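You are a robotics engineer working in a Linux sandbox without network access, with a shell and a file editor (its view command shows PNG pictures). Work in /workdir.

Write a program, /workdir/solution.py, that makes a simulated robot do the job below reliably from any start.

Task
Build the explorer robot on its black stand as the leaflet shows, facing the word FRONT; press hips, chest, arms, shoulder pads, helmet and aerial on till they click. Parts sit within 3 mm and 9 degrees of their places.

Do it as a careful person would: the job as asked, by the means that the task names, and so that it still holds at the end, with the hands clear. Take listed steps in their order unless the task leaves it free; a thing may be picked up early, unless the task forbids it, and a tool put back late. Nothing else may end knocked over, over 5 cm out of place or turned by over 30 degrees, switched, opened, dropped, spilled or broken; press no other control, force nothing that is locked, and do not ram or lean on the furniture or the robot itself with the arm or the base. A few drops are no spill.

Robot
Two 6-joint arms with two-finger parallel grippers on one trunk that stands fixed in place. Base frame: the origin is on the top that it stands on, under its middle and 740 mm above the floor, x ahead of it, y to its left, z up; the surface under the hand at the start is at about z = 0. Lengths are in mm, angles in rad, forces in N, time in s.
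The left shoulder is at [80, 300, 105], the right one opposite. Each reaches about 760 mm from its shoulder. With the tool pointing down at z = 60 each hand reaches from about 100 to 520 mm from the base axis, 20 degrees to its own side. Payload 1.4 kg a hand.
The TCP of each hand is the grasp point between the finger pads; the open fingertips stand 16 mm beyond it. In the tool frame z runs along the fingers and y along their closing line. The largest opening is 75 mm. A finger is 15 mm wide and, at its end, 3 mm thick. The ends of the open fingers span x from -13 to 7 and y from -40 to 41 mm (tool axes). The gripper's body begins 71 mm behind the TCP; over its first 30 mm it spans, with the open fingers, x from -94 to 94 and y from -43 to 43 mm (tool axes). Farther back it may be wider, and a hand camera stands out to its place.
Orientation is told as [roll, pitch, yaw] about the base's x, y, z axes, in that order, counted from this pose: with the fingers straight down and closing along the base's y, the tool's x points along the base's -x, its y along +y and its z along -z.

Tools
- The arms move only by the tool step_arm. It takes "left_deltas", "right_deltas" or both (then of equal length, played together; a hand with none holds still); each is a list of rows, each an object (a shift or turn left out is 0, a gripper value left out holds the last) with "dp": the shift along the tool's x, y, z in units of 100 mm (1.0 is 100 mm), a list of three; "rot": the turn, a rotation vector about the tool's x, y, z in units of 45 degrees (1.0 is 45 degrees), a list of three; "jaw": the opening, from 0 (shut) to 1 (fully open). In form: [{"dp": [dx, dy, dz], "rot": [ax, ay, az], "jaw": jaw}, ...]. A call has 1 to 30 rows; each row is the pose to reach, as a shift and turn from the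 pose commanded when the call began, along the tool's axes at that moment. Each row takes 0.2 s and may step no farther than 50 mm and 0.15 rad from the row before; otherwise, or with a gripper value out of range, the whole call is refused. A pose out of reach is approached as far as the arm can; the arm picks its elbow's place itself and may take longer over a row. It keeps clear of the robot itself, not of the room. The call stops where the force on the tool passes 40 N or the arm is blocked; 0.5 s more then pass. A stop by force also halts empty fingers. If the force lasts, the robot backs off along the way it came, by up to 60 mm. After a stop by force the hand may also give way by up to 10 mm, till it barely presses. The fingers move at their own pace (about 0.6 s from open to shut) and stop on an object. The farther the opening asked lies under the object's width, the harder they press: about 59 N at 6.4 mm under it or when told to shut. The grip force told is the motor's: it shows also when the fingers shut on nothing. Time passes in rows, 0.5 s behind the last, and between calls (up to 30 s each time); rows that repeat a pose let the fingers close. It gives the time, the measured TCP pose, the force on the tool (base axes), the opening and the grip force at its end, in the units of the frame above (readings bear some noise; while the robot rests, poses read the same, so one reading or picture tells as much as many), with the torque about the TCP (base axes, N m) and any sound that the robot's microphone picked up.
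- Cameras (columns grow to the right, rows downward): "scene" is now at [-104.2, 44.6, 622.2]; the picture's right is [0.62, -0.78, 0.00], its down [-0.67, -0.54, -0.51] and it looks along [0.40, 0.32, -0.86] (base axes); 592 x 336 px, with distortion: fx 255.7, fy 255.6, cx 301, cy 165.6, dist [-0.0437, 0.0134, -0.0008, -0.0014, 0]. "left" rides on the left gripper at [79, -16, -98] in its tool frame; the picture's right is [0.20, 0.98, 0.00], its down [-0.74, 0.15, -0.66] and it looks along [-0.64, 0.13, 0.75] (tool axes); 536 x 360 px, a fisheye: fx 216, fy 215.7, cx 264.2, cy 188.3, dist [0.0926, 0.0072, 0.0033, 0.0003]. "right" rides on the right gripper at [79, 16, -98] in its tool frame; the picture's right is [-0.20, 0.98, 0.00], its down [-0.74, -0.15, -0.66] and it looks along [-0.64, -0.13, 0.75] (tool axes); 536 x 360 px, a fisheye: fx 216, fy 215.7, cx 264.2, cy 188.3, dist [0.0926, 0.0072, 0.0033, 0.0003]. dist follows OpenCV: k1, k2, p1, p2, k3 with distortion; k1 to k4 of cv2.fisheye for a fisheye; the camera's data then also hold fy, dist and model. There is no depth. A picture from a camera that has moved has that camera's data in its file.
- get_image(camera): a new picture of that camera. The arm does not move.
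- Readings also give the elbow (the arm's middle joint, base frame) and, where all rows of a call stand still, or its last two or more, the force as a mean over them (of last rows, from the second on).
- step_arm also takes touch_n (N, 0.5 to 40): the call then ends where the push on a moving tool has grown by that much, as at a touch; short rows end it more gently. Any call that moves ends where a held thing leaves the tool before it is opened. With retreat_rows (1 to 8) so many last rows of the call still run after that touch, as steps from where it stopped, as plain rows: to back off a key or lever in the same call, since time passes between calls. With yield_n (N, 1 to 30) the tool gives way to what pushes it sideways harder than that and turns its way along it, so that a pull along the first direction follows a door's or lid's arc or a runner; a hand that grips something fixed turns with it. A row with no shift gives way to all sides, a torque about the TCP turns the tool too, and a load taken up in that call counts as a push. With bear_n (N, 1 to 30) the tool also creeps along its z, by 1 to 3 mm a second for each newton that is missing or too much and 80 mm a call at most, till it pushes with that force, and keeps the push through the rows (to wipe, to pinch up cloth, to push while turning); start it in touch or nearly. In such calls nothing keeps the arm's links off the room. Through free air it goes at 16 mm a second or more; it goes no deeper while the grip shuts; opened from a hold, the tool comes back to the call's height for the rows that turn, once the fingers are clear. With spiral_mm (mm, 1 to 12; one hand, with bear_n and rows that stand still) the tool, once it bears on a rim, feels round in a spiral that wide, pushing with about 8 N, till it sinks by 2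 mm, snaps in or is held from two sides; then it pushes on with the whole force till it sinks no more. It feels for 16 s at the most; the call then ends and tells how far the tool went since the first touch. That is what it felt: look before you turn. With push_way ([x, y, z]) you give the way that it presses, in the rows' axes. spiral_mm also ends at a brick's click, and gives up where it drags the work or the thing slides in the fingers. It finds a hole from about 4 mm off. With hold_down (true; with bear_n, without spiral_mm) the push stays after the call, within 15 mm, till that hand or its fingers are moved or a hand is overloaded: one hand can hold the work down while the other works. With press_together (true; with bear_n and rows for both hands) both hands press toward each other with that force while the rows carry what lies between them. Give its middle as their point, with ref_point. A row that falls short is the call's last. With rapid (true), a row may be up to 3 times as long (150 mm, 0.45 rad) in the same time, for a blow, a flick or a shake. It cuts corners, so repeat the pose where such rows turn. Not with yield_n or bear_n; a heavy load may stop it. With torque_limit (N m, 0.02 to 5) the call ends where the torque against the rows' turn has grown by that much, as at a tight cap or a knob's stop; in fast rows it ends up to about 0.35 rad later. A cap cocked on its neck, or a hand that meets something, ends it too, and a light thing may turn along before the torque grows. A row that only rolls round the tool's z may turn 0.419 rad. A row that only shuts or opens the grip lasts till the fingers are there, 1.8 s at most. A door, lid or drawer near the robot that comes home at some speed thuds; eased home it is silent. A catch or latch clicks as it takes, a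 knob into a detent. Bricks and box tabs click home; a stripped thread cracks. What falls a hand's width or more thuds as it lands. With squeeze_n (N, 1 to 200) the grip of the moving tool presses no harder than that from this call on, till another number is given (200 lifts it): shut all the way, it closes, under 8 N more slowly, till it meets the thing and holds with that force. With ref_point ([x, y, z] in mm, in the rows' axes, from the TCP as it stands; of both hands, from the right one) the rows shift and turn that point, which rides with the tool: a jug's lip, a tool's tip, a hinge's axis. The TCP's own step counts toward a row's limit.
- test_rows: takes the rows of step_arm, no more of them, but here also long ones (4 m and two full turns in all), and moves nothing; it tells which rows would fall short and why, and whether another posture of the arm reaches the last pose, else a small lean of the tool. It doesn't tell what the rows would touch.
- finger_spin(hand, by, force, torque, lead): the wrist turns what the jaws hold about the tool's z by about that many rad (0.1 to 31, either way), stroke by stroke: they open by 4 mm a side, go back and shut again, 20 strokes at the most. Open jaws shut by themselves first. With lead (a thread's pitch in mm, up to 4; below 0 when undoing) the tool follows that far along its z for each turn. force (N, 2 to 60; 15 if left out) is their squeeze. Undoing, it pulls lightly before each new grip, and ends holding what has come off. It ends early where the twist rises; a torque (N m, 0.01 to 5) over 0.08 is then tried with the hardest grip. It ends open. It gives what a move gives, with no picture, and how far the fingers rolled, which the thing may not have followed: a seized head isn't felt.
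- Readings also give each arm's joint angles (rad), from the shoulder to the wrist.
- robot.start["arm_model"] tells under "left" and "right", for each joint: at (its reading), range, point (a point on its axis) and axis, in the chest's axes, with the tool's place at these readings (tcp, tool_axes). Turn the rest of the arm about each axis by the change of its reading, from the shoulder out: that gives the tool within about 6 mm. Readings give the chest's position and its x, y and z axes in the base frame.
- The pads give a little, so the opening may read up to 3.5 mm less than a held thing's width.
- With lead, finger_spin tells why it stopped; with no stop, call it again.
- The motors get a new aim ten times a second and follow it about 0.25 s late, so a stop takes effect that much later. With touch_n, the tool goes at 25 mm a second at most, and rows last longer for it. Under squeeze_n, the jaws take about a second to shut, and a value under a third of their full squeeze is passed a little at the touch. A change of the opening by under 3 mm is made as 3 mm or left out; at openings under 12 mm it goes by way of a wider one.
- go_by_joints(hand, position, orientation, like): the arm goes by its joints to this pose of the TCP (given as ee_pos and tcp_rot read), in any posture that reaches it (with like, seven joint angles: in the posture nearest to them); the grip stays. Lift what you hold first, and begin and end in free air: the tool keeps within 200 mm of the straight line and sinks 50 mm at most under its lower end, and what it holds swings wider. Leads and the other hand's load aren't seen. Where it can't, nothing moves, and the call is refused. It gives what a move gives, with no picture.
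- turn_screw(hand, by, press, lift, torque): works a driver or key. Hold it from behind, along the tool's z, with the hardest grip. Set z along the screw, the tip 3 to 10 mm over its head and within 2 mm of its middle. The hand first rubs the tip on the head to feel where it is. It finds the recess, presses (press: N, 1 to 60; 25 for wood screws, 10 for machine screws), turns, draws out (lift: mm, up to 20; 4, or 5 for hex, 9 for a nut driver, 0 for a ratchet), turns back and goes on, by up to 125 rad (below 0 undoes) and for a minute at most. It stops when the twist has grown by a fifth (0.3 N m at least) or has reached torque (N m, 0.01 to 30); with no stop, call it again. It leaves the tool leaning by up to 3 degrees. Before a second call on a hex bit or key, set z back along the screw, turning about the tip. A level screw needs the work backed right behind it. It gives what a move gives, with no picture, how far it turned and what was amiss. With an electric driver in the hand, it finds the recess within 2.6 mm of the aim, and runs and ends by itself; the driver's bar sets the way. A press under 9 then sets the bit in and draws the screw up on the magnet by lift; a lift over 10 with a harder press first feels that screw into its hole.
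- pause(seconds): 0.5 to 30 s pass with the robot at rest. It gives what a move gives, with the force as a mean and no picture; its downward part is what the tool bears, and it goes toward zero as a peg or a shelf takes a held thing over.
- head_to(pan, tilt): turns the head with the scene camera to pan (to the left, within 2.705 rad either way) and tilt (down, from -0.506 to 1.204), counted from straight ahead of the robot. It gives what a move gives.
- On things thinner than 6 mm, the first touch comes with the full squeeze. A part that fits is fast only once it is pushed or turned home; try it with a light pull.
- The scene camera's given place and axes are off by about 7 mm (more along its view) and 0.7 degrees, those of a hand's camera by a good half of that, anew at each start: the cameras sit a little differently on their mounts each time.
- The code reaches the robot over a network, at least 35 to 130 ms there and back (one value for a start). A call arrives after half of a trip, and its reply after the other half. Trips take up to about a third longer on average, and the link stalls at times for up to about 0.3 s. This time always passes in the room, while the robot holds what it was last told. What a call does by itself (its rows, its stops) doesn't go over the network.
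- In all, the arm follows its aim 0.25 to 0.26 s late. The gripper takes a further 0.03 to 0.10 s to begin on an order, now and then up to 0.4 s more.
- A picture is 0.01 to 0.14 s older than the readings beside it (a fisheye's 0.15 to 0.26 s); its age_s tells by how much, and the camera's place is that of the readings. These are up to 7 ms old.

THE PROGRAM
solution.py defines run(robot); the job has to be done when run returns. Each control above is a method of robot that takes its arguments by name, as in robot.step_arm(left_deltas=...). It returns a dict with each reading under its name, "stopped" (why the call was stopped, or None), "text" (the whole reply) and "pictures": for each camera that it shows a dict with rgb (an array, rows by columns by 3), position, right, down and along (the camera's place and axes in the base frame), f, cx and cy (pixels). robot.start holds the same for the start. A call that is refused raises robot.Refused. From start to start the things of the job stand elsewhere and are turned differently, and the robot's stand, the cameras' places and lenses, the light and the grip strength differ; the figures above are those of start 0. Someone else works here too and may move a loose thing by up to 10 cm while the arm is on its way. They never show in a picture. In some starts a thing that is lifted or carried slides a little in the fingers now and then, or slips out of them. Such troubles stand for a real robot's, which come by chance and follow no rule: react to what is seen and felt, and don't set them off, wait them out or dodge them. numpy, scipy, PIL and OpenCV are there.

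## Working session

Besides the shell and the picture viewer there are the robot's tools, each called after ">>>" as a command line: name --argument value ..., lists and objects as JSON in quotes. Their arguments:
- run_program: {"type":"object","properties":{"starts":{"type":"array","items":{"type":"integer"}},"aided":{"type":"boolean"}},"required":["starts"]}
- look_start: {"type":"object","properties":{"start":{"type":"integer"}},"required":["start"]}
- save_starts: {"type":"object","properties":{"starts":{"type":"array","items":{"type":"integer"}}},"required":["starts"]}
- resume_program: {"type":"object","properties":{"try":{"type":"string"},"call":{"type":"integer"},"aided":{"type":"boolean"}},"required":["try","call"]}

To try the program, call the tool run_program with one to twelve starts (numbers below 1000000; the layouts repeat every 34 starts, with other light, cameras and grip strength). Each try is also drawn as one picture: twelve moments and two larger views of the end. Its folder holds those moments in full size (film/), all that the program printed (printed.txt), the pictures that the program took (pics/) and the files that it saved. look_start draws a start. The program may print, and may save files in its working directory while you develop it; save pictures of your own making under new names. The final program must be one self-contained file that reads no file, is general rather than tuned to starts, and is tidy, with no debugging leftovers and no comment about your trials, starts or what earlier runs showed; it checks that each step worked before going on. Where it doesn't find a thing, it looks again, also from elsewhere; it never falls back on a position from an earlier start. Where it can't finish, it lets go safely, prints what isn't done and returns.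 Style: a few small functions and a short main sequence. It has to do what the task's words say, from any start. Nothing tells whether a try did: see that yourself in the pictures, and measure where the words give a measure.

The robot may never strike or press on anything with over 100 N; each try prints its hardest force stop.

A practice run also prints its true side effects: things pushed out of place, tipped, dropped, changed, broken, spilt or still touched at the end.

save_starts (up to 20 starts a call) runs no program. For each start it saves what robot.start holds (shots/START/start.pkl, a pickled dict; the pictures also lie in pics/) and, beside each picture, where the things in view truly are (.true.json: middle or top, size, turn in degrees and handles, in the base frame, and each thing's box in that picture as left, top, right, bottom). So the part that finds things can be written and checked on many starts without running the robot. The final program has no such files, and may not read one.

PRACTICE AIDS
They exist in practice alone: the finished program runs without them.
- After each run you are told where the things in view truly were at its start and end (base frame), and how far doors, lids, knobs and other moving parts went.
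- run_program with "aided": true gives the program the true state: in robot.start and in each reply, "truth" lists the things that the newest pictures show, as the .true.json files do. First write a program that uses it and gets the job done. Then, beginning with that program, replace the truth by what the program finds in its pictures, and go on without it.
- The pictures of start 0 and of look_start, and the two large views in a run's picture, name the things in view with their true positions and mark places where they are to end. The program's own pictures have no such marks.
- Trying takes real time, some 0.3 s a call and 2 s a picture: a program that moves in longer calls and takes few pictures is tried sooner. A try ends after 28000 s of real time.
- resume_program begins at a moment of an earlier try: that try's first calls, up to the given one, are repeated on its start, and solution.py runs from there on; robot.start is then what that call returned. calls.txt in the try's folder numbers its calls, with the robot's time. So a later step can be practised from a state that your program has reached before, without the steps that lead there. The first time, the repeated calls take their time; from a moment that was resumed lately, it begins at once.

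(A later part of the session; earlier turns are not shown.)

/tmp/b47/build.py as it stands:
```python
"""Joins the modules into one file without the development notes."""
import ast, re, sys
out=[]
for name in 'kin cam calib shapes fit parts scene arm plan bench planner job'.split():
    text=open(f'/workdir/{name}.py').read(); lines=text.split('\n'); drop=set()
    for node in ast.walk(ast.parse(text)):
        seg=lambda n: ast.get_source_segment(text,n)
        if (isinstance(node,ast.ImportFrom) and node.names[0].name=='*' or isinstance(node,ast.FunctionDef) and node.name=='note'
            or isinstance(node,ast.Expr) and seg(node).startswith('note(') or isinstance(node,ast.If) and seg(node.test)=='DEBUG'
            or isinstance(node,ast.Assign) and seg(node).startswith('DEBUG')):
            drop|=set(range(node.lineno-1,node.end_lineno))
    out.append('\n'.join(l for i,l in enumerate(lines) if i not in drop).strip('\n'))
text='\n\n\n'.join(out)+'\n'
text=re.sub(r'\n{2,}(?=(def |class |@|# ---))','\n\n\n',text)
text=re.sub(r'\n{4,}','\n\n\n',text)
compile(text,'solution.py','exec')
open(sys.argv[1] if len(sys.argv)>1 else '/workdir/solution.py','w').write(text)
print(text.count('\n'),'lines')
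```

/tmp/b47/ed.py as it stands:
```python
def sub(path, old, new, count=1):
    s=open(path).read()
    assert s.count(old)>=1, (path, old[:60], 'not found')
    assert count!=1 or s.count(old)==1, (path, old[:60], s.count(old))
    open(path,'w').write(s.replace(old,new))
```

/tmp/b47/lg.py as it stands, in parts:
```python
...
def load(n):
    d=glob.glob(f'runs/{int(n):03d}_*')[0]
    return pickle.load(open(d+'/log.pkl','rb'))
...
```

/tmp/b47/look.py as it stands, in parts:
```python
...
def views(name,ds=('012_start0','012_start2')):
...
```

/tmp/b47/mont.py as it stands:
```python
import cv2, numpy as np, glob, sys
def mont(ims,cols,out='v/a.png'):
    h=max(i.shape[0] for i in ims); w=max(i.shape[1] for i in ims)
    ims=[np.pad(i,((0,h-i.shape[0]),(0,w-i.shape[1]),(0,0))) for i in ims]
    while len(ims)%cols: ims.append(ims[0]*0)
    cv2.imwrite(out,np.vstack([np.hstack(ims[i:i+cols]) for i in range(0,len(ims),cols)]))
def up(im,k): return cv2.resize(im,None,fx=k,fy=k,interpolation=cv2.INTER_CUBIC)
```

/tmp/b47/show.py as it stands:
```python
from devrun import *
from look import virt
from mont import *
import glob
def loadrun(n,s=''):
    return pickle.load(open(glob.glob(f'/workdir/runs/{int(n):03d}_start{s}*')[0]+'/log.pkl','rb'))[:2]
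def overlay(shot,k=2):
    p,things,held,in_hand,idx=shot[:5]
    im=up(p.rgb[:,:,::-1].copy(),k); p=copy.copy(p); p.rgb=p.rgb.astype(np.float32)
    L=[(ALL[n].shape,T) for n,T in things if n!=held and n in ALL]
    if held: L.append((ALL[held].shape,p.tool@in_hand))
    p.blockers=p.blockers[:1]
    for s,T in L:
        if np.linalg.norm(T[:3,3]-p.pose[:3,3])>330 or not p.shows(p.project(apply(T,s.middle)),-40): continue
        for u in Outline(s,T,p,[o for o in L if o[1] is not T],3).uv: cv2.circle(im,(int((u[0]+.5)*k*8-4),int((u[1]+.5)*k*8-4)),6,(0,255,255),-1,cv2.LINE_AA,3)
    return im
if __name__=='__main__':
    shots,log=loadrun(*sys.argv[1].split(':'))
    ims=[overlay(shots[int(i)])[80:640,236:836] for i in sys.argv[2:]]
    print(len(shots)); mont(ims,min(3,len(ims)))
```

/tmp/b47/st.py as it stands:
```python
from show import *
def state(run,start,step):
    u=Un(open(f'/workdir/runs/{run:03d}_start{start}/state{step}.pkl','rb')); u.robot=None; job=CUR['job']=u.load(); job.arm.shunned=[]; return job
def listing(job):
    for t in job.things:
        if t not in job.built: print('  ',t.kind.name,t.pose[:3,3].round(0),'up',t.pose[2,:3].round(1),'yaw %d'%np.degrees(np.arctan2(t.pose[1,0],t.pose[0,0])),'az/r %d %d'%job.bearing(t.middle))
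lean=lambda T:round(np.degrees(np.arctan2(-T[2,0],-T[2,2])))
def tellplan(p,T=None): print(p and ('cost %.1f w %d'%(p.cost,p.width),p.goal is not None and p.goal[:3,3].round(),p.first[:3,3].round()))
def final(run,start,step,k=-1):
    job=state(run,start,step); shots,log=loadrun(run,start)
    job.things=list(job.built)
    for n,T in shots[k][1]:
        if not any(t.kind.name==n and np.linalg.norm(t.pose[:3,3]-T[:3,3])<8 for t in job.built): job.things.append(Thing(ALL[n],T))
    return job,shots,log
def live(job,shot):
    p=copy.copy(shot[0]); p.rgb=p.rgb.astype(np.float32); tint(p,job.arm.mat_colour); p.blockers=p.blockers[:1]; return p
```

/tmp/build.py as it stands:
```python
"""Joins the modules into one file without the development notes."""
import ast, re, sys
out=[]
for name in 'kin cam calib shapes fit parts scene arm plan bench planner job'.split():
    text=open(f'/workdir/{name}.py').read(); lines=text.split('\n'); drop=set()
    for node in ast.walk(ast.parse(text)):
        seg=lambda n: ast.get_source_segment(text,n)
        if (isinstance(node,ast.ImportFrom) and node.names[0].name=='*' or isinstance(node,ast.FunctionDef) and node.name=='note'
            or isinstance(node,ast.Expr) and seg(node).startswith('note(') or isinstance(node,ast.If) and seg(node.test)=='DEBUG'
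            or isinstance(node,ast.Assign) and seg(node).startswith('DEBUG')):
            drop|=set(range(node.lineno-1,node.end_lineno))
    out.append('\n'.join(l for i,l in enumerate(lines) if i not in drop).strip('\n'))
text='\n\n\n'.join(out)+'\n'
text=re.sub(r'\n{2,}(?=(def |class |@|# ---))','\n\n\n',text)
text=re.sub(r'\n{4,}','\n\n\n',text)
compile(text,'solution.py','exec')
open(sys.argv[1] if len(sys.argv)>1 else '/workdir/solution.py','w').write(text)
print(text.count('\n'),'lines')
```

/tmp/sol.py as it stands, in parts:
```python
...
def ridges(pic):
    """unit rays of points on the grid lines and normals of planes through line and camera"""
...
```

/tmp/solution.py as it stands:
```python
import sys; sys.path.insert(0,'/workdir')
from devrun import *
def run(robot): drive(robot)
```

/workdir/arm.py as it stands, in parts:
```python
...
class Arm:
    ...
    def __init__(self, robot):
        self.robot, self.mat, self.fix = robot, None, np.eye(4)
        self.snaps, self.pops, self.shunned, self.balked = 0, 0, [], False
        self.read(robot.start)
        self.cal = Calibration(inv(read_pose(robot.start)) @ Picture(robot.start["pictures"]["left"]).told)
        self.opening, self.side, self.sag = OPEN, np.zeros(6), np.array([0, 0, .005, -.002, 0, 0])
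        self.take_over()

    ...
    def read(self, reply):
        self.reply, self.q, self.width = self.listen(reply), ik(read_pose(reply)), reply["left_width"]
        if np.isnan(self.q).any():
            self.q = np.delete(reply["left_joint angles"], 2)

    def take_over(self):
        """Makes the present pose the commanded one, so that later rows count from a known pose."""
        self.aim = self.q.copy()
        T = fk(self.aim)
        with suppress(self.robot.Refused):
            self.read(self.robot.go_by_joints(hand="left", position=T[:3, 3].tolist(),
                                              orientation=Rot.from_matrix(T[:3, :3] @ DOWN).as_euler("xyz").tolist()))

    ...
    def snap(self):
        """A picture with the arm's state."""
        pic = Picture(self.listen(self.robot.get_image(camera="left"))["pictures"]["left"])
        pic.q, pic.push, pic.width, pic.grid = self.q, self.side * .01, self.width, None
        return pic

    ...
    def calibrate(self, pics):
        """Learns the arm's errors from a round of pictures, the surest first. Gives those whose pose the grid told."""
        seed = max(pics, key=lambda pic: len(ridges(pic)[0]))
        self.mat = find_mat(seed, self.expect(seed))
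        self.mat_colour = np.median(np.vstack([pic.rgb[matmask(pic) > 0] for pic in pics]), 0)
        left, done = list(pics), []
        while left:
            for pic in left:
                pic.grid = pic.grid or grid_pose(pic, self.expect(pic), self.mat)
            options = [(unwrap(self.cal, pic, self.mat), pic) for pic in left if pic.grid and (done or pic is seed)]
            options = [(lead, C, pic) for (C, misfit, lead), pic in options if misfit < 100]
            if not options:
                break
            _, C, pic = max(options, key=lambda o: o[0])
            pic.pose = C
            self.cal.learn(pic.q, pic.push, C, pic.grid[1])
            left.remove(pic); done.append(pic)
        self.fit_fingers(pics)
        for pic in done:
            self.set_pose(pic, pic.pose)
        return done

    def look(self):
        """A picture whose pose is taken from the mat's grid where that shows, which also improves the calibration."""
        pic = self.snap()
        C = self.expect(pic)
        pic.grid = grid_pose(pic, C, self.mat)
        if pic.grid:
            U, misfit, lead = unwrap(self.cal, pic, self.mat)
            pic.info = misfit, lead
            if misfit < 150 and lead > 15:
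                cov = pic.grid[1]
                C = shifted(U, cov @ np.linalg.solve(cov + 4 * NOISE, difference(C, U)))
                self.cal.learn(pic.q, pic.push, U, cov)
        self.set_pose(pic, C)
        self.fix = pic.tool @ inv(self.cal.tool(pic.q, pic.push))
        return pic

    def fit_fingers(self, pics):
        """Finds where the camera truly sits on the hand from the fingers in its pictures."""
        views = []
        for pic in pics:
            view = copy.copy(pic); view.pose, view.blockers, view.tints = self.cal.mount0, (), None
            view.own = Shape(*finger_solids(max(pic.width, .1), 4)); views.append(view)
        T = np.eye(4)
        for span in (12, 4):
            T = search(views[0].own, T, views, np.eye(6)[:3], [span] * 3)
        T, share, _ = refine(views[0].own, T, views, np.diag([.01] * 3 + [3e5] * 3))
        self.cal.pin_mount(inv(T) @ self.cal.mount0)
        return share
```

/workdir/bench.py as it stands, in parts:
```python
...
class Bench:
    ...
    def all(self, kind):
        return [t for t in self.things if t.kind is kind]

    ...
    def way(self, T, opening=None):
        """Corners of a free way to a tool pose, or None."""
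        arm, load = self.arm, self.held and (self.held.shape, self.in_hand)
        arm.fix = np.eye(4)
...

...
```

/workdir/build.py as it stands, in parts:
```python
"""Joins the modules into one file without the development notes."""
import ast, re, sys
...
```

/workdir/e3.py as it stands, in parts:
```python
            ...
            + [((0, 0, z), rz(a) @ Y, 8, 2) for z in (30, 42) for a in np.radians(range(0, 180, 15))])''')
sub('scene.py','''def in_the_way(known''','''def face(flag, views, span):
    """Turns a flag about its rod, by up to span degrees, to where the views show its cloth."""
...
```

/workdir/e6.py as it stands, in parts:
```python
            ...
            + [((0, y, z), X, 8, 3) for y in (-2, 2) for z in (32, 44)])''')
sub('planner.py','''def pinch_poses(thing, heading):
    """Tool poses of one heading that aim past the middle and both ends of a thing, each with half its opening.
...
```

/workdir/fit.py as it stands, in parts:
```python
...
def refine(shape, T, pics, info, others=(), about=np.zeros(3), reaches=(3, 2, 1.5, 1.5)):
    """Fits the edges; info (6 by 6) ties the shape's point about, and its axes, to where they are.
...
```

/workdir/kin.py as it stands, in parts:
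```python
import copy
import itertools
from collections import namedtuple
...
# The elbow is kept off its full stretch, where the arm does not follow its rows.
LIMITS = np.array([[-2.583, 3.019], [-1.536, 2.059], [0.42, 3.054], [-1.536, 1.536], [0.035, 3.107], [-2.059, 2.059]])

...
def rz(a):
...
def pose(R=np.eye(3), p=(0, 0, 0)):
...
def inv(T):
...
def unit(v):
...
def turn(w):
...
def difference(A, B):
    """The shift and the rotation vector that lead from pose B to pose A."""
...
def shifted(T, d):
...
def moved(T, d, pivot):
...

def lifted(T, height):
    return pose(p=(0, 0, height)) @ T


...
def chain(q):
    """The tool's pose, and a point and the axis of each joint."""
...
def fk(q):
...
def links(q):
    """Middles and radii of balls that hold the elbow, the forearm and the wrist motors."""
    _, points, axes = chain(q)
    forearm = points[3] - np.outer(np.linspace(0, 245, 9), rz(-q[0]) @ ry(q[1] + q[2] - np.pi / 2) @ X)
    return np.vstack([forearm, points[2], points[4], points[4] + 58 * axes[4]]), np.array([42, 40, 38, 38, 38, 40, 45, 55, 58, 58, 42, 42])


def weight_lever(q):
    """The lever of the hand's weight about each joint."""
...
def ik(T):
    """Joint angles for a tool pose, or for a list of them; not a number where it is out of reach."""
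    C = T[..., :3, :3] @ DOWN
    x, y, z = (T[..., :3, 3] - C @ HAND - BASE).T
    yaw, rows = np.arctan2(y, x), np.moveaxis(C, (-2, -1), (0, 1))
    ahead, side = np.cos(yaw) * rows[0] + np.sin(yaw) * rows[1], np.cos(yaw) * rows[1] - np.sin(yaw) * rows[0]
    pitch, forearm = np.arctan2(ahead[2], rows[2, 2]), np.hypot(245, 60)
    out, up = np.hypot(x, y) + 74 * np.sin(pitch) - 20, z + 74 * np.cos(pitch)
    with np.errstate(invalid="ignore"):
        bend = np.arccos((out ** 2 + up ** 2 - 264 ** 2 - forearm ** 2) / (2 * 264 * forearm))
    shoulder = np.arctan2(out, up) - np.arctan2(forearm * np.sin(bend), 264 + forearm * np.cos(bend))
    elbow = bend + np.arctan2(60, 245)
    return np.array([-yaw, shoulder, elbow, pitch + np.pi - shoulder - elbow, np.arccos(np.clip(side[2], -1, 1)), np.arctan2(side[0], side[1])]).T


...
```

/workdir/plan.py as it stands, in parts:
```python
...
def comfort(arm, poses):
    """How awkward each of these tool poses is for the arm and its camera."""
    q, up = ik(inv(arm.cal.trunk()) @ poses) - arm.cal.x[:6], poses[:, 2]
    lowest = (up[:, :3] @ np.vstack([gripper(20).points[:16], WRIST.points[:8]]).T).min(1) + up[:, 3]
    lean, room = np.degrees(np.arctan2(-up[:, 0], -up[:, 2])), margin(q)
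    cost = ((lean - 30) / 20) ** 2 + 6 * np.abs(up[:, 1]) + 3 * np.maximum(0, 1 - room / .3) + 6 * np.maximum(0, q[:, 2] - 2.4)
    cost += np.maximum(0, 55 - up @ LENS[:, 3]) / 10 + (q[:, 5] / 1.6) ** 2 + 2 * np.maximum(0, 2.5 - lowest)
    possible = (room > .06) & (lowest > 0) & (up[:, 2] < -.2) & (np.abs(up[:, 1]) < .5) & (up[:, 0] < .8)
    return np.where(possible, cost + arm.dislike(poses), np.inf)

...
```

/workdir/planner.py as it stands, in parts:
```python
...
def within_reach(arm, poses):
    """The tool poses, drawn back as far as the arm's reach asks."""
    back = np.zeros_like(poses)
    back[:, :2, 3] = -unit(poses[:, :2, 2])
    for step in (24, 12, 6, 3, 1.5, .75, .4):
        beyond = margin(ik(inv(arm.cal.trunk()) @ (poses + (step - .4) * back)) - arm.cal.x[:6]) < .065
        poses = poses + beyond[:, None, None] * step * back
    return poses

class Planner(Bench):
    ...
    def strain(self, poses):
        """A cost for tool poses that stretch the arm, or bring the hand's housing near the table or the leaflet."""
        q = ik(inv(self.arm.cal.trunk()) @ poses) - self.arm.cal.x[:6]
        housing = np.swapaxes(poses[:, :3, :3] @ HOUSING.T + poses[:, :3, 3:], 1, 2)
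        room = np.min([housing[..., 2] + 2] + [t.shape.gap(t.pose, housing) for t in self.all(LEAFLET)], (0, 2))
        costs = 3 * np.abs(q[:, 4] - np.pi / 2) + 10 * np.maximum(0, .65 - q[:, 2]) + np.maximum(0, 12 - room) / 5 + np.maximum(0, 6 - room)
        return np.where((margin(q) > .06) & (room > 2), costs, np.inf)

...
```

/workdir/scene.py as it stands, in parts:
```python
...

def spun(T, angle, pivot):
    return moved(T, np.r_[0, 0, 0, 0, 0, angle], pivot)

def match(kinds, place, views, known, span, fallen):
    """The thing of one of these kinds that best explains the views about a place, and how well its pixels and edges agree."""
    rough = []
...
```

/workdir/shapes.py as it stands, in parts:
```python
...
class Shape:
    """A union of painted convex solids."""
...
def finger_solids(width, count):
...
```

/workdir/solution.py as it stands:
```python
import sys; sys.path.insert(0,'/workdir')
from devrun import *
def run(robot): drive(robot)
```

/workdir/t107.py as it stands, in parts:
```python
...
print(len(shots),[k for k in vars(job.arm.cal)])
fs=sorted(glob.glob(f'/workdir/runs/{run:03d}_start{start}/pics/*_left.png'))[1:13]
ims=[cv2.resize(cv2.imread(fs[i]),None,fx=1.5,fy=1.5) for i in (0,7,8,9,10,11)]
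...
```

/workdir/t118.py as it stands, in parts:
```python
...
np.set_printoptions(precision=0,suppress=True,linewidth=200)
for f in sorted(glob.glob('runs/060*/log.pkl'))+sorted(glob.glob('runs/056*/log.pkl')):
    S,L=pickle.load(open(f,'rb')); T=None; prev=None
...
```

```bash
cd /workdir && cat > replay.py <<'E'
"""replay.py FILE RUN START: runs a program against the logged replies of a try and checks that it makes the same calls."""
import sys, glob, json, pickle, time, importlib.util, io, os
import numpy as np
from PIL import Image
sys.path.insert(0,'/workdir')
path,run,start=sys.argv[1:4]
folder=f'/workdir/runs/{int(run):03d}_start{start}'
class Any:
    def __init__(s,*a,**k): pass
    def __setstate__(s,d): pass
class U(pickle.Unpickler):
    def find_class(s,m,n): return Any if m in ('cam','shapes','parts','calib','kin','fit') else super().find_class(m,n)
log=U(open(folder+'/log.pkl','rb')).load()[1]
def picture(f): return dict(json.load(open(f[:-4]+'.json')),rgb=np.array(Image.open(f).convert('RGB')))
pics=sorted(glob.glob(folder+'/pics/*_left.png'),key=lambda f:int(os.path.basename(f).split('_')[0]))
def flat(v):
    if isinstance(v,dict): return [x for k in sorted(v) for x in flat(v[k])]
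    if isinstance(v,(list,tuple)): return [x for u in v for x in flat(u)]
    return [] if isinstance(v,str) else [float(v)]
class Diverged(BaseException): pass
class Robot:
    class Refused(Exception): pass
    def __init__(s):
        s.n=0; s.p=1; k=log[0][1]
        s.start=dict(log[0][2],left_ee_pos=np.round(k['position'],1).tolist(),left_tcp_rot=np.round(k['orientation'],3).tolist(),pictures={'left':picture(pics[0])})
    def __getattr__(s,name):
        def call(**kw):
            if s.n>=len(log): raise Diverged('log ends')
            was,args,reply=log[s.n]; a,b=flat(kw),flat(args); s.n+=1
            if was!=name or len(a)!=len(b) or (a and np.abs(np.subtract(a,b)).max()>float(os.environ.get('TOL',1e-4))):
                raise Diverged(f'call {s.n}: {name} vs {was}, {len(a)} vs {len(b)}', len(a)==len(b) and a and np.abs(np.subtract(a,b)).max())
            if name=='get_image': s.p+=1; return dict(reply,pictures={'left':picture(pics[s.p-1])})
            return reply
        return call
spec=importlib.util.spec_from_file_location('prog',path); m=importlib.util.module_from_spec(spec); sys.modules['prog']=m; spec.loader.exec_module(m)
r=Robot()
try: m.run(r); print(run,start,'same',r.n,'of',len(log),'cpu %d'%time.process_time())
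except Diverged as e:
    import traceback; print(run,start,'DIVERGED',e,'of',len(log),[f.name for f in traceback.extract_tb(e.__traceback__)][2:])
E
python3 build.py /tmp/built0.py && (OMP_NUM_THREADS=1 OPENBLAS_NUM_THREADS=1 timeout 560 python3 replay.py /tmp/built0.py 66 47 > /tmp/rp47.txt 2>&1 & OMP_NUM_THREADS=1 OPENBLAS_NUM_THREADS=1 timeout 560 python3 replay.py /tmp/built0.py 66 68 > /tmp/rp68.txt 2>&1 & sleep 75; cat /tmp/rp47.txt /tmp/rp68.txt)
```

```text
2300 lines
```

```bash
cd /workdir && for n in 120 130 140; do echo $n $(awk -v n=$n 'length>n' /tmp/built0.py | wc -l); done; grep -c ';.*=' /tmp/built0.py; python3 -c "import black" ; python3 -c "import pyflakes"; python3 -c "import autopep8"; python3 --version; cat /tmp/rp47.txt /tmp/rp68.txt; grep -n "ridges\|gridpose\|gridfit\|matmask\|on_level\|\.info\|gridterms\|level(" t10.py devrun.py show.py look.py st.py mont.py | head
```

```text
120 134
130 71
140 23
35
Python 3.13.15Traceback (most recent call last):
  File "<string>", line 1, in <module>
    import black
ModuleNotFoundError: No module named 'black'
Traceback (most recent call last):
  File "<string>", line 1, in <module>
    import pyflakes
ModuleNotFoundError: No module named 'pyflakes'
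Traceback (most recent call last):
  File "<string>", line 1, in <module>
    import autopep8
ModuleNotFoundError: No module named 'autopep8'
```

```bash
cd /workdir && cat > cam.py <<'E'
from kin import *

# ---------------------------------------------------------------- pictures, and the camera's pose by the mat's grid

GRID = 20.0
FOCAL = 216  # about how many pixels of a picture make a radian


class Picture:
    """A picture of the hand's fisheye camera."""
    tints = own = grid = None
    blockers = ()

    def __init__(self, data):
        self.rgb = data["rgb"].astype(np.float32)
        self.focal, self.centre = np.array([data["f"], data["fy"]]), np.array([data["cx"], data["cy"]])
        self.dist = np.array(data["dist"], float)
        u, _, vt = np.linalg.svd(np.array([data["right"], data["down"], data["along"]], float).T)
        self.pose = pose(u @ vt, data["position"])

    def shows(self, uv, rim=3):
        return ((uv > rim) & (uv < np.array(self.rgb.shape[1::-1]) - 1 - rim)).all(-1)

    def bent(self, angle):
        """How far from the picture's centre, in focal lengths, a ray at this angle is shown."""
        k, a2 = self.dist, angle * angle
        return angle * (1 + a2 * (k[0] + a2 * (k[1] + a2 * (k[2] + a2 * k[3]))))

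    def project(self, points):
        v = (points - self.pose[:3, 3]) @ self.pose[:3, :3]
        r = np.hypot(v[..., 0], v[..., 1]) + 1e-9
        return v[..., :2] * (self.bent(np.arctan2(r, v[..., 2])) / r)[..., None] * self.focal + self.centre

    def rays(self, uv):
        """Unit rays through pixels, in the camera's axes."""
        n, k = (np.asarray(uv, float) - self.centre) / self.focal, self.dist
        d = np.hypot(n[..., 0], n[..., 1]) + 1e-9
        a = np.minimum(d, 1.5)
        for _ in range(5):
            a2 = a * a
            a = a - (self.bent(a) - d) / (1 + a2 * (3 * k[0] + a2 * (5 * k[1] + a2 * (7 * k[2] + 9 * a2 * k[3]))))
        return np.concatenate([n * (np.sin(a) / d)[..., None], np.cos(a)[..., None]], -1)


def sample(image, uv):
    shape = uv.shape[:-1]
    at = np.ascontiguousarray(uv if len(shape) == 2 else uv.reshape(-1, 1, 2), np.float32)
    values = cv2.remap(image, at, None, cv2.INTER_LINEAR, borderMode=cv2.BORDER_REPLICATE)
    return values.reshape(shape + image.shape[2:])


def mat_mask(pic):
    logs = np.log(cv2.GaussianBlur(pic.rgb, (0, 0), 1.2) + 6)
    green, blue = logs[..., 1] - logs[..., 0], logs[..., 2] - logs[..., 1]
    return ((green > .16) & (blue > -.45) & (blue < .03)).astype(np.uint8)


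def derivative(image, x, y):
    return cv2.Sobel(image, cv2.CV_32F, x, y, ksize=3) / (8 if x + y == 1 else 4)


class GridLines:
    """Points on the mat's bright lines: their rays, the normals of the planes through line and camera, and weights."""

    def __init__(self, pic):
        mask = cv2.erode(mat_mask(pic), np.ones((5, 5), np.uint8))
        grey = np.log(cv2.GaussianBlur(pic.rgb @ np.float32([.3, .4, .3]), (0, 0), 1.1) + 6)
        gx, gy, xx, yy, xy = (derivative(grey, *order) for order in ((1, 0), (0, 1), (2, 0), (0, 2), (1, 1)))
        a, b = (cv2.GaussianBlur(term, (0, 0), .7) for term in ((xx - yy) / 2, xy))
        ridge = np.hypot(a, b) - (xx + yy) / 2
        y, x = np.nonzero((mask > 0) & (ridge > .004) & (np.hypot(a, b) > .3 * ridge))
        a, b = (cv2.GaussianBlur(term * (ridge * (ridge > 0) * mask), (0, 0), 2.0)[y, x] for term in (a, b))
        angle = np.arctan2(-b, -a) / 2
        across = np.stack([np.cos(angle), np.sin(angle)], 1)
        crest = (gx[y, x] * across[:, 0] + gy[y, x] * across[:, 1]) / ridge[y, x]
        on = np.abs(crest) < .55
        uv = (np.stack([x, y], 1) + across * crest[:, None])[on]
        self.rays, self.weights = pic.rays(uv), np.minimum(ridge[y, x][on] / .015, 1)
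        self.normals = unit(np.cross(self.rays, pic.rays(uv + across[on, ::-1] * [1, -1])))

    def aligned(self, R):
        """The camera's axes, near R, in which the lines run along x and y."""
        for scale in (.2, .12, .08, .05, .05, .04, .04):
            normals = self.normals @ R.T
            along = (np.abs(normals[:, 1]) < np.abs(normals[:, 0])).astype(int)
            e, J = normals[np.arange(len(normals)), along], np.cross(normals, np.eye(3)[along])
            W = self.weights / (1 + (e / scale) ** 2) ** 2 * (self.rays @ R[2] < -.15)
            R = turn(-np.linalg.solve(J.T * W @ J + 1e-3 * np.eye(3), J.T * W @ e)) @ R
        return R

    def on_mat(self, T):
        """For each point, seen from T: the axis across its line, how far along that it lies from the camera,
        and the pixels between it and the next line (0 if it is of no use)."""
        rays, normals, i = self.rays @ T[:3, :3].T, self.normals @ T[:3, :3].T, np.arange(len(self.rays))
        across, height = (np.abs(normals[:, 0]) < np.abs(normals[:, 1])).astype(int), T[2, 3]
        far = -height / np.minimum(rays[:, 2], -1e-3)
        offset, useful = rays[i, across] * far, (rays[:, 2] < -.1) & (np.abs(normals[i, 1 - across]) < .2)
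        return across, offset, GRID * height / np.hypot(height, offset) * FOCAL / far * useful

    def misses(self, T):
        """Pixels from each point to the nearest line, how they change with the pose T, and the lines' spacing."""
        across, offset, spacing = self.on_mat(T)
        rays, normals = self.rays @ T[:3, :3].T, unit(np.eye(3)[across] * T[2, 3] + np.outer(offset, Z))
        J = FOCAL * np.hstack([normals * -np.minimum(rays[:, 2:], -1e-3) / T[2, 3], np.cross(rays, normals)])
        return (((T[across, 3] + offset) / GRID + .5) % 1 - .5) * spacing, J, spacing

    def phased(self, T):
        """T at the height, and the place within a square, from which the lines lie on the grid best."""
        across, offset, spacing = self.on_mat(T)
        heights, sums = np.arange(-25, 26) + T[2, 3], []
        for axis in (0, 1):
            used = (spacing > 9) & (across == axis)
            places = T[axis, 3] + np.outer(heights, offset[used] / T[2, 3])
            sums.append(np.exp(2j * np.pi / GRID * places) @ self.weights[used])
        k = np.abs(sums).sum(0).argmax()
        return pose(T[:3, :3], [*(T[:2, 3] - np.angle(sums)[:, k] * GRID / 2 / np.pi), heights[k]])

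    def refined(self, T):
        """The fitted pose, how sure it is, and the weight of the points that agree with it and of all."""
        for scale in (3, 2, 2, 1.2, 1.2, .7, .7, .5, .5):
            e, J, spacing = self.misses(T)
            W = self.weights * (spacing > max(5, 4 * scale)) / (1 + (e / scale) ** 2) ** 2
            info = J.T * W @ J
            T = shifted(T, -np.linalg.solve(info + np.diag([.1] * 3 + [3000] * 3), J.T * W @ e))
        e, _, spacing = self.misses(T)
        return T, info, self.weights @ ((spacing > 5) & (np.abs(e) < .7)), self.weights @ (spacing > 5)

    def fit(self, T):
        """Like refined, from a rough pose in the mat's frame."""
        R, tilts = self.aligned(T[:3, :3]), .015 * np.array([0 * X, X, -X, Y, -Y])
        fits = [self.refined(self.phased(pose(turn(tilt) @ R, T[:3, 3]))) for tilt in tilts]
        return max(fits, key=lambda fit: fit[2])


def grid_pose(pic, C, mat):
    """The camera's pose near C by the grid, to within whole squares, and its covariance; None if too little shows."""
    lines = GridLines(pic)
    if len(lines.rays) < 100:
        return None
    T, info, agreeing, total = lines.fit(inv(mat) @ C)
    if agreeing < max(200, .66 * total):
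        return None
    A = np.kron(np.eye(2), mat[:3, :3])
    return mat @ T, A @ np.linalg.inv(info + np.diag([.01] * 3 + [100] * 3)) @ A.T * 4


def find_mat(pic, C):
    """A frame on the mat's grid, fixed so that the camera of this picture stands where it is thought to."""
    lines = GridLines(pic)
    ways = np.cross(lines.normals @ C[:3, :3].T, Z)
    frame = pose(rz(np.angle(lines.weights @ np.exp(4j * np.arctan2(ways[:, 1], ways[:, 0]))) / 4), (0, 0, .4))
    guess = inv(frame) @ C
    T = lines.fit(guess)[0]
    to_origin = pose(p=-(frame @ T)[:3, 3] * [1, 1, 0])
    return pose(rz(-difference(T, guess)[5]), C[:3, 3] * [1, 1, 0]) @ to_origin @ frame
E
cat > calib.py <<'E'
from cam import *

NOISE = np.diag(np.array([.6] * 3 + [.003] * 3) ** 2)  # of a camera pose, beyond what the calibration can explain


class Calibration:
    """Where the tool and its camera truly are, learnt from the mat's grid.

    Unknowns, six of each: joint offsets, joint play, give under gravity, place of the trunk, camera mount."""
    SPREAD = np.array([.035] * 6 + [.003, .001, .001, .002, .001, .001] + [1e-5, .006, .004, .006, .008, 1e-5]
                      + [60, 60, 3, .005, .008, .15] + [4] * 3 + [.005] * 3)

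    def __init__(self, mount):
        self.mount0, self.seen, self.x = mount, [], np.zeros(30)
        self.x[[13, 15, 16, 22]] = .006, .005, .01, -.017
        self.cov, self.prior = np.diag(self.SPREAD ** 2), np.diag(self.SPREAD ** -2.0)
        self.pull = self.prior @ self.x

    def terms(self, q, push):
        """How the joints' errors follow from the unknowns, when the joints were last driven this way."""
        load = weight_lever(q) / [1, 300, 300, 100, 100, 100]
        return np.hstack([np.eye(6), np.diag(np.tanh(push / .004)), np.diag(load)])

    def trunk(self):
        return shifted(np.eye(4), self.x[18:24])

    def mount(self):
        return shifted(self.mount0, self.x[24:])

    def tool(self, q, push):
        return self.trunk() @ fk(q + self.terms(q, push) @ self.x[:18])

    def joints(self, T, push):
        q = ik(inv(self.trunk()) @ T)
        return q - self.terms(q, push) @ self.x[:18]

    def rough_joints(self, poses):
        """Joint angles for many tool poses at once, with only the offsets allowed for."""
        return ik(inv(self.trunk()) @ poses) - self.x[:6]

    def camera(self, q, terms):
        """The camera's pose, and how it changes with the unknowns."""
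        T, points, axes = chain(q + terms @ self.x[:18])
        C, J = T @ self.mount(), np.zeros((6, 30))
        J[:, :18] = np.vstack([np.cross(axes, C[:3, 3] - points).T, axes.T]) @ terms
        J[:, 18:24] = np.eye(6)
        J[:3, 21:24] = np.cross(np.eye(3), C[:3, 3]).T
        J[:3, 24:27] = J[3:, 27:] = T[:3, :3]
        return self.trunk() @ C, J

    def unwrap(self, pic, mat):
        """Picks the grid's square for a picture: the pose, its misfit, and by how much the next square is worse."""
        (C, J), (T, cov) = self.camera(pic.q, self.terms(pic.q, pic.push)), pic.grid
        W = np.linalg.inv(J @ self.cov @ J.T + NOISE + cov)
        near = np.rint(mat[:3, :2].T @ (C - T)[:3, 3] / GRID)
        poses = [pose(p=mat[:3, :2] @ (near + [i, j]) * GRID) @ T for i in (-1, 0, 1) for j in (-1, 0, 1)]
        misfit = np.array([difference(U, C) @ W @ difference(U, C) for U in poses])
        return poses[misfit.argmin()], misfit.min(), np.sort(misfit)[1] - misfit.min()

    def pin_mount(self, mount):
        """Takes in where the camera sees the point between the fingers."""
        A = np.hstack([np.zeros((3, 24)), np.eye(3), np.cross(self.mount0[:3, 3], np.eye(3)).T])
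        self.prior += A.T @ A / .15 ** 2
        self.pull += A.T @ A[:, 24:] @ difference(mount, self.mount0) / .15 ** 2
        self.solve()

    def learn(self, pic, C):
        """Takes in that the grid has shown the camera of a picture to be at C."""
        self.seen = self.seen[-79:] + [(pic.q, self.terms(pic.q, pic.push), C, np.linalg.inv(pic.grid[1] + NOISE))]
        self.solve()

    def solve(self):
        for _ in range(2):
            H, g = self.prior.copy(), self.pull - self.prior @ self.x
            for q, terms, C, W in self.seen:
                model, J = self.camera(q, terms)
                e = difference(C, model)
                W = W / (1 + e @ W @ e / 25)
                H, g = H + J.T @ W @ J, g + J.T @ W @ e
            self.cov = np.linalg.inv(H)
            self.x = self.x + self.cov @ g
E
cat > tidy1.py <<'E'
from ed import sub
# kin
sub('kin.py','import copy\n','''"""Builds the explorer robot on its stand, with the left arm and the camera on its hand.

The arm first looks round: the mat's grid tells where the camera truly is, which calibrates the arm, and the things
are found by matching painted models to the pictures. For each step of the leaflet a grasp is planned that both lifts
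the part and mounts it; a part that is far off, hemmed in or lying is first brought to a handy place. The part is slid
onto its peg, lowered, pressed till its click is heard (if it has one) and checked in a picture. After any trouble the
hand is freed and everything is looked at anew.

Lengths are in mm, and angles in rad unless degrees are named. A pose is a 4 by 4 matrix.
"""
import copy
''')
sub('kin.py','''LIMITS = np.array([[-2.583, 3.019], [-1.536, 2.059], [0.42, 3.054], [-1.536, 1.536], [0.035, 3.107], [-2.059, 2.059]])''',
 '''LIMITS = np.array([[-2.583, 3.019], [-1.536, 2.059], [.42, 3.054], [-1.536, 1.536], [.035, 3.107], [-2.059, 2.059]])''')
sub('kin.py','''def lifted(T, height):''','''def spun(T, angle, pivot):
    return moved(T, np.r_[0, 0, 0, 0, 0, angle], pivot)


def lifted(T, height):''')
sub('scene.py','''def spun(T, angle, pivot):
    return moved(T, np.r_[0, 0, 0, 0, 0, angle], pivot)

''','')
sub('kin.py','''    return np.vstack([forearm, points[2], points[4], points[4] + 58 * axes[4]]), np.array([42, 40, 38, 38, 38, 40, 45, 55, 58, 58, 42, 42])''',
'''    middles = np.vstack([forearm, points[2], points[4], points[4] + 58 * axes[4]])
    return middles, np.array([42, 40, 38, 38, 38, 40, 45, 55, 58, 58, 42, 42])''')
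sub('kin.py','''    return np.array([-yaw, shoulder, elbow, pitch + np.pi - shoulder - elbow, np.arccos(np.clip(side[2], -1, 1)), np.arctan2(side[0], side[1])]).T''',
'''    swing, roll = np.arccos(np.clip(side[2], -1, 1)), np.arctan2(side[0], side[1])
    return np.array([-yaw, shoulder, elbow, pitch + np.pi - shoulder - elbow, swing, roll]).T''')
# arm: the grid's new names
sub('arm.py','["left"]).told)','["left"]).pose)')
sub('arm.py','pic.q, pic.push, pic.width, pic.grid = self.q, self.side * .01, self.width, None','pic.q, pic.push, pic.width = self.q, self.side * .01, self.width')
sub('arm.py','len(ridges(pic)[0])','len(GridLines(pic).rays)')
sub('arm.py','matmask','mat_mask')
sub('arm.py','(unwrap(self.cal, pic, self.mat), pic)','(self.cal.unwrap(pic, self.mat), pic)')
sub('arm.py','''            _, C, pic = max(options, key=lambda o: o[0])
            pic.pose = C
            self.cal.learn(pic.q, pic.push, C, pic.grid[1])
            left.remove(pic); done.append(pic)''','''            _, C, pic = max(options, key=lambda option: option[0])
            pic.pose = C
            self.cal.learn(pic, C)
            left.remove(pic)
            done.append(pic)''')
sub('arm.py','''unwrap(self.cal, pic, self.mat)
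            pic.info = misfit, lead
''','''self.cal.unwrap(pic, self.mat)
''')
sub('arm.py','self.cal.learn(pic.q, pic.push, U, cov)','self.cal.learn(pic, U)')
sub('arm.py','''        views = []
        for pic in pics:
            view = copy.copy(pic); view.pose, view.blockers, view.tints = self.cal.mount0, (), None
            view.own = Shape(*finger_solids(max(pic.width, .1), 4)); views.append(view)
        T = np.eye(4)
''','''        views, T = [copy.copy(pic) for pic in pics], np.eye(4)
        for view in views:
            view.pose, view.own = self.cal.mount0, Shape(*finger_solids(max(view.width, .1), 4))
''')
sub('arm.py','''        T, share, _ = refine(views[0].own, T, views, np.diag([.01] * 3 + [3e5] * 3))
        self.cal.pin_mount(inv(T) @ self.cal.mount0)
        return share''','''        T = refine(views[0].own, T, views, np.diag([.01] * 3 + [3e5] * 3))[0]
        self.cal.pin_mount(inv(T) @ self.cal.mount0)''')
sub('plan.py','ik(inv(arm.cal.trunk()) @ poses) - arm.cal.x[:6]','arm.cal.rough_joints(poses)')
sub('planner.py','ik(inv(arm.cal.trunk()) @ (poses + (step - .4) * back)) - arm.cal.x[:6]','arm.cal.rough_joints(poses + (step - .4) * back)')
s=open('planner.py').read().replace('ik(inv(self.arm.cal.trunk()) @ poses) - self.arm.cal.x[:6]','self.arm.cal.rough_joints(poses)'); open('planner.py','w').write(s)
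E
python3 tidy1.py && python3 build.py /tmp/built1.py; cat /tmp/rp47.txt /tmp/rp68.txt
```

```text
2343 lines
the explorer robot is built
66 68 same 635 of 635 cpu 189
```

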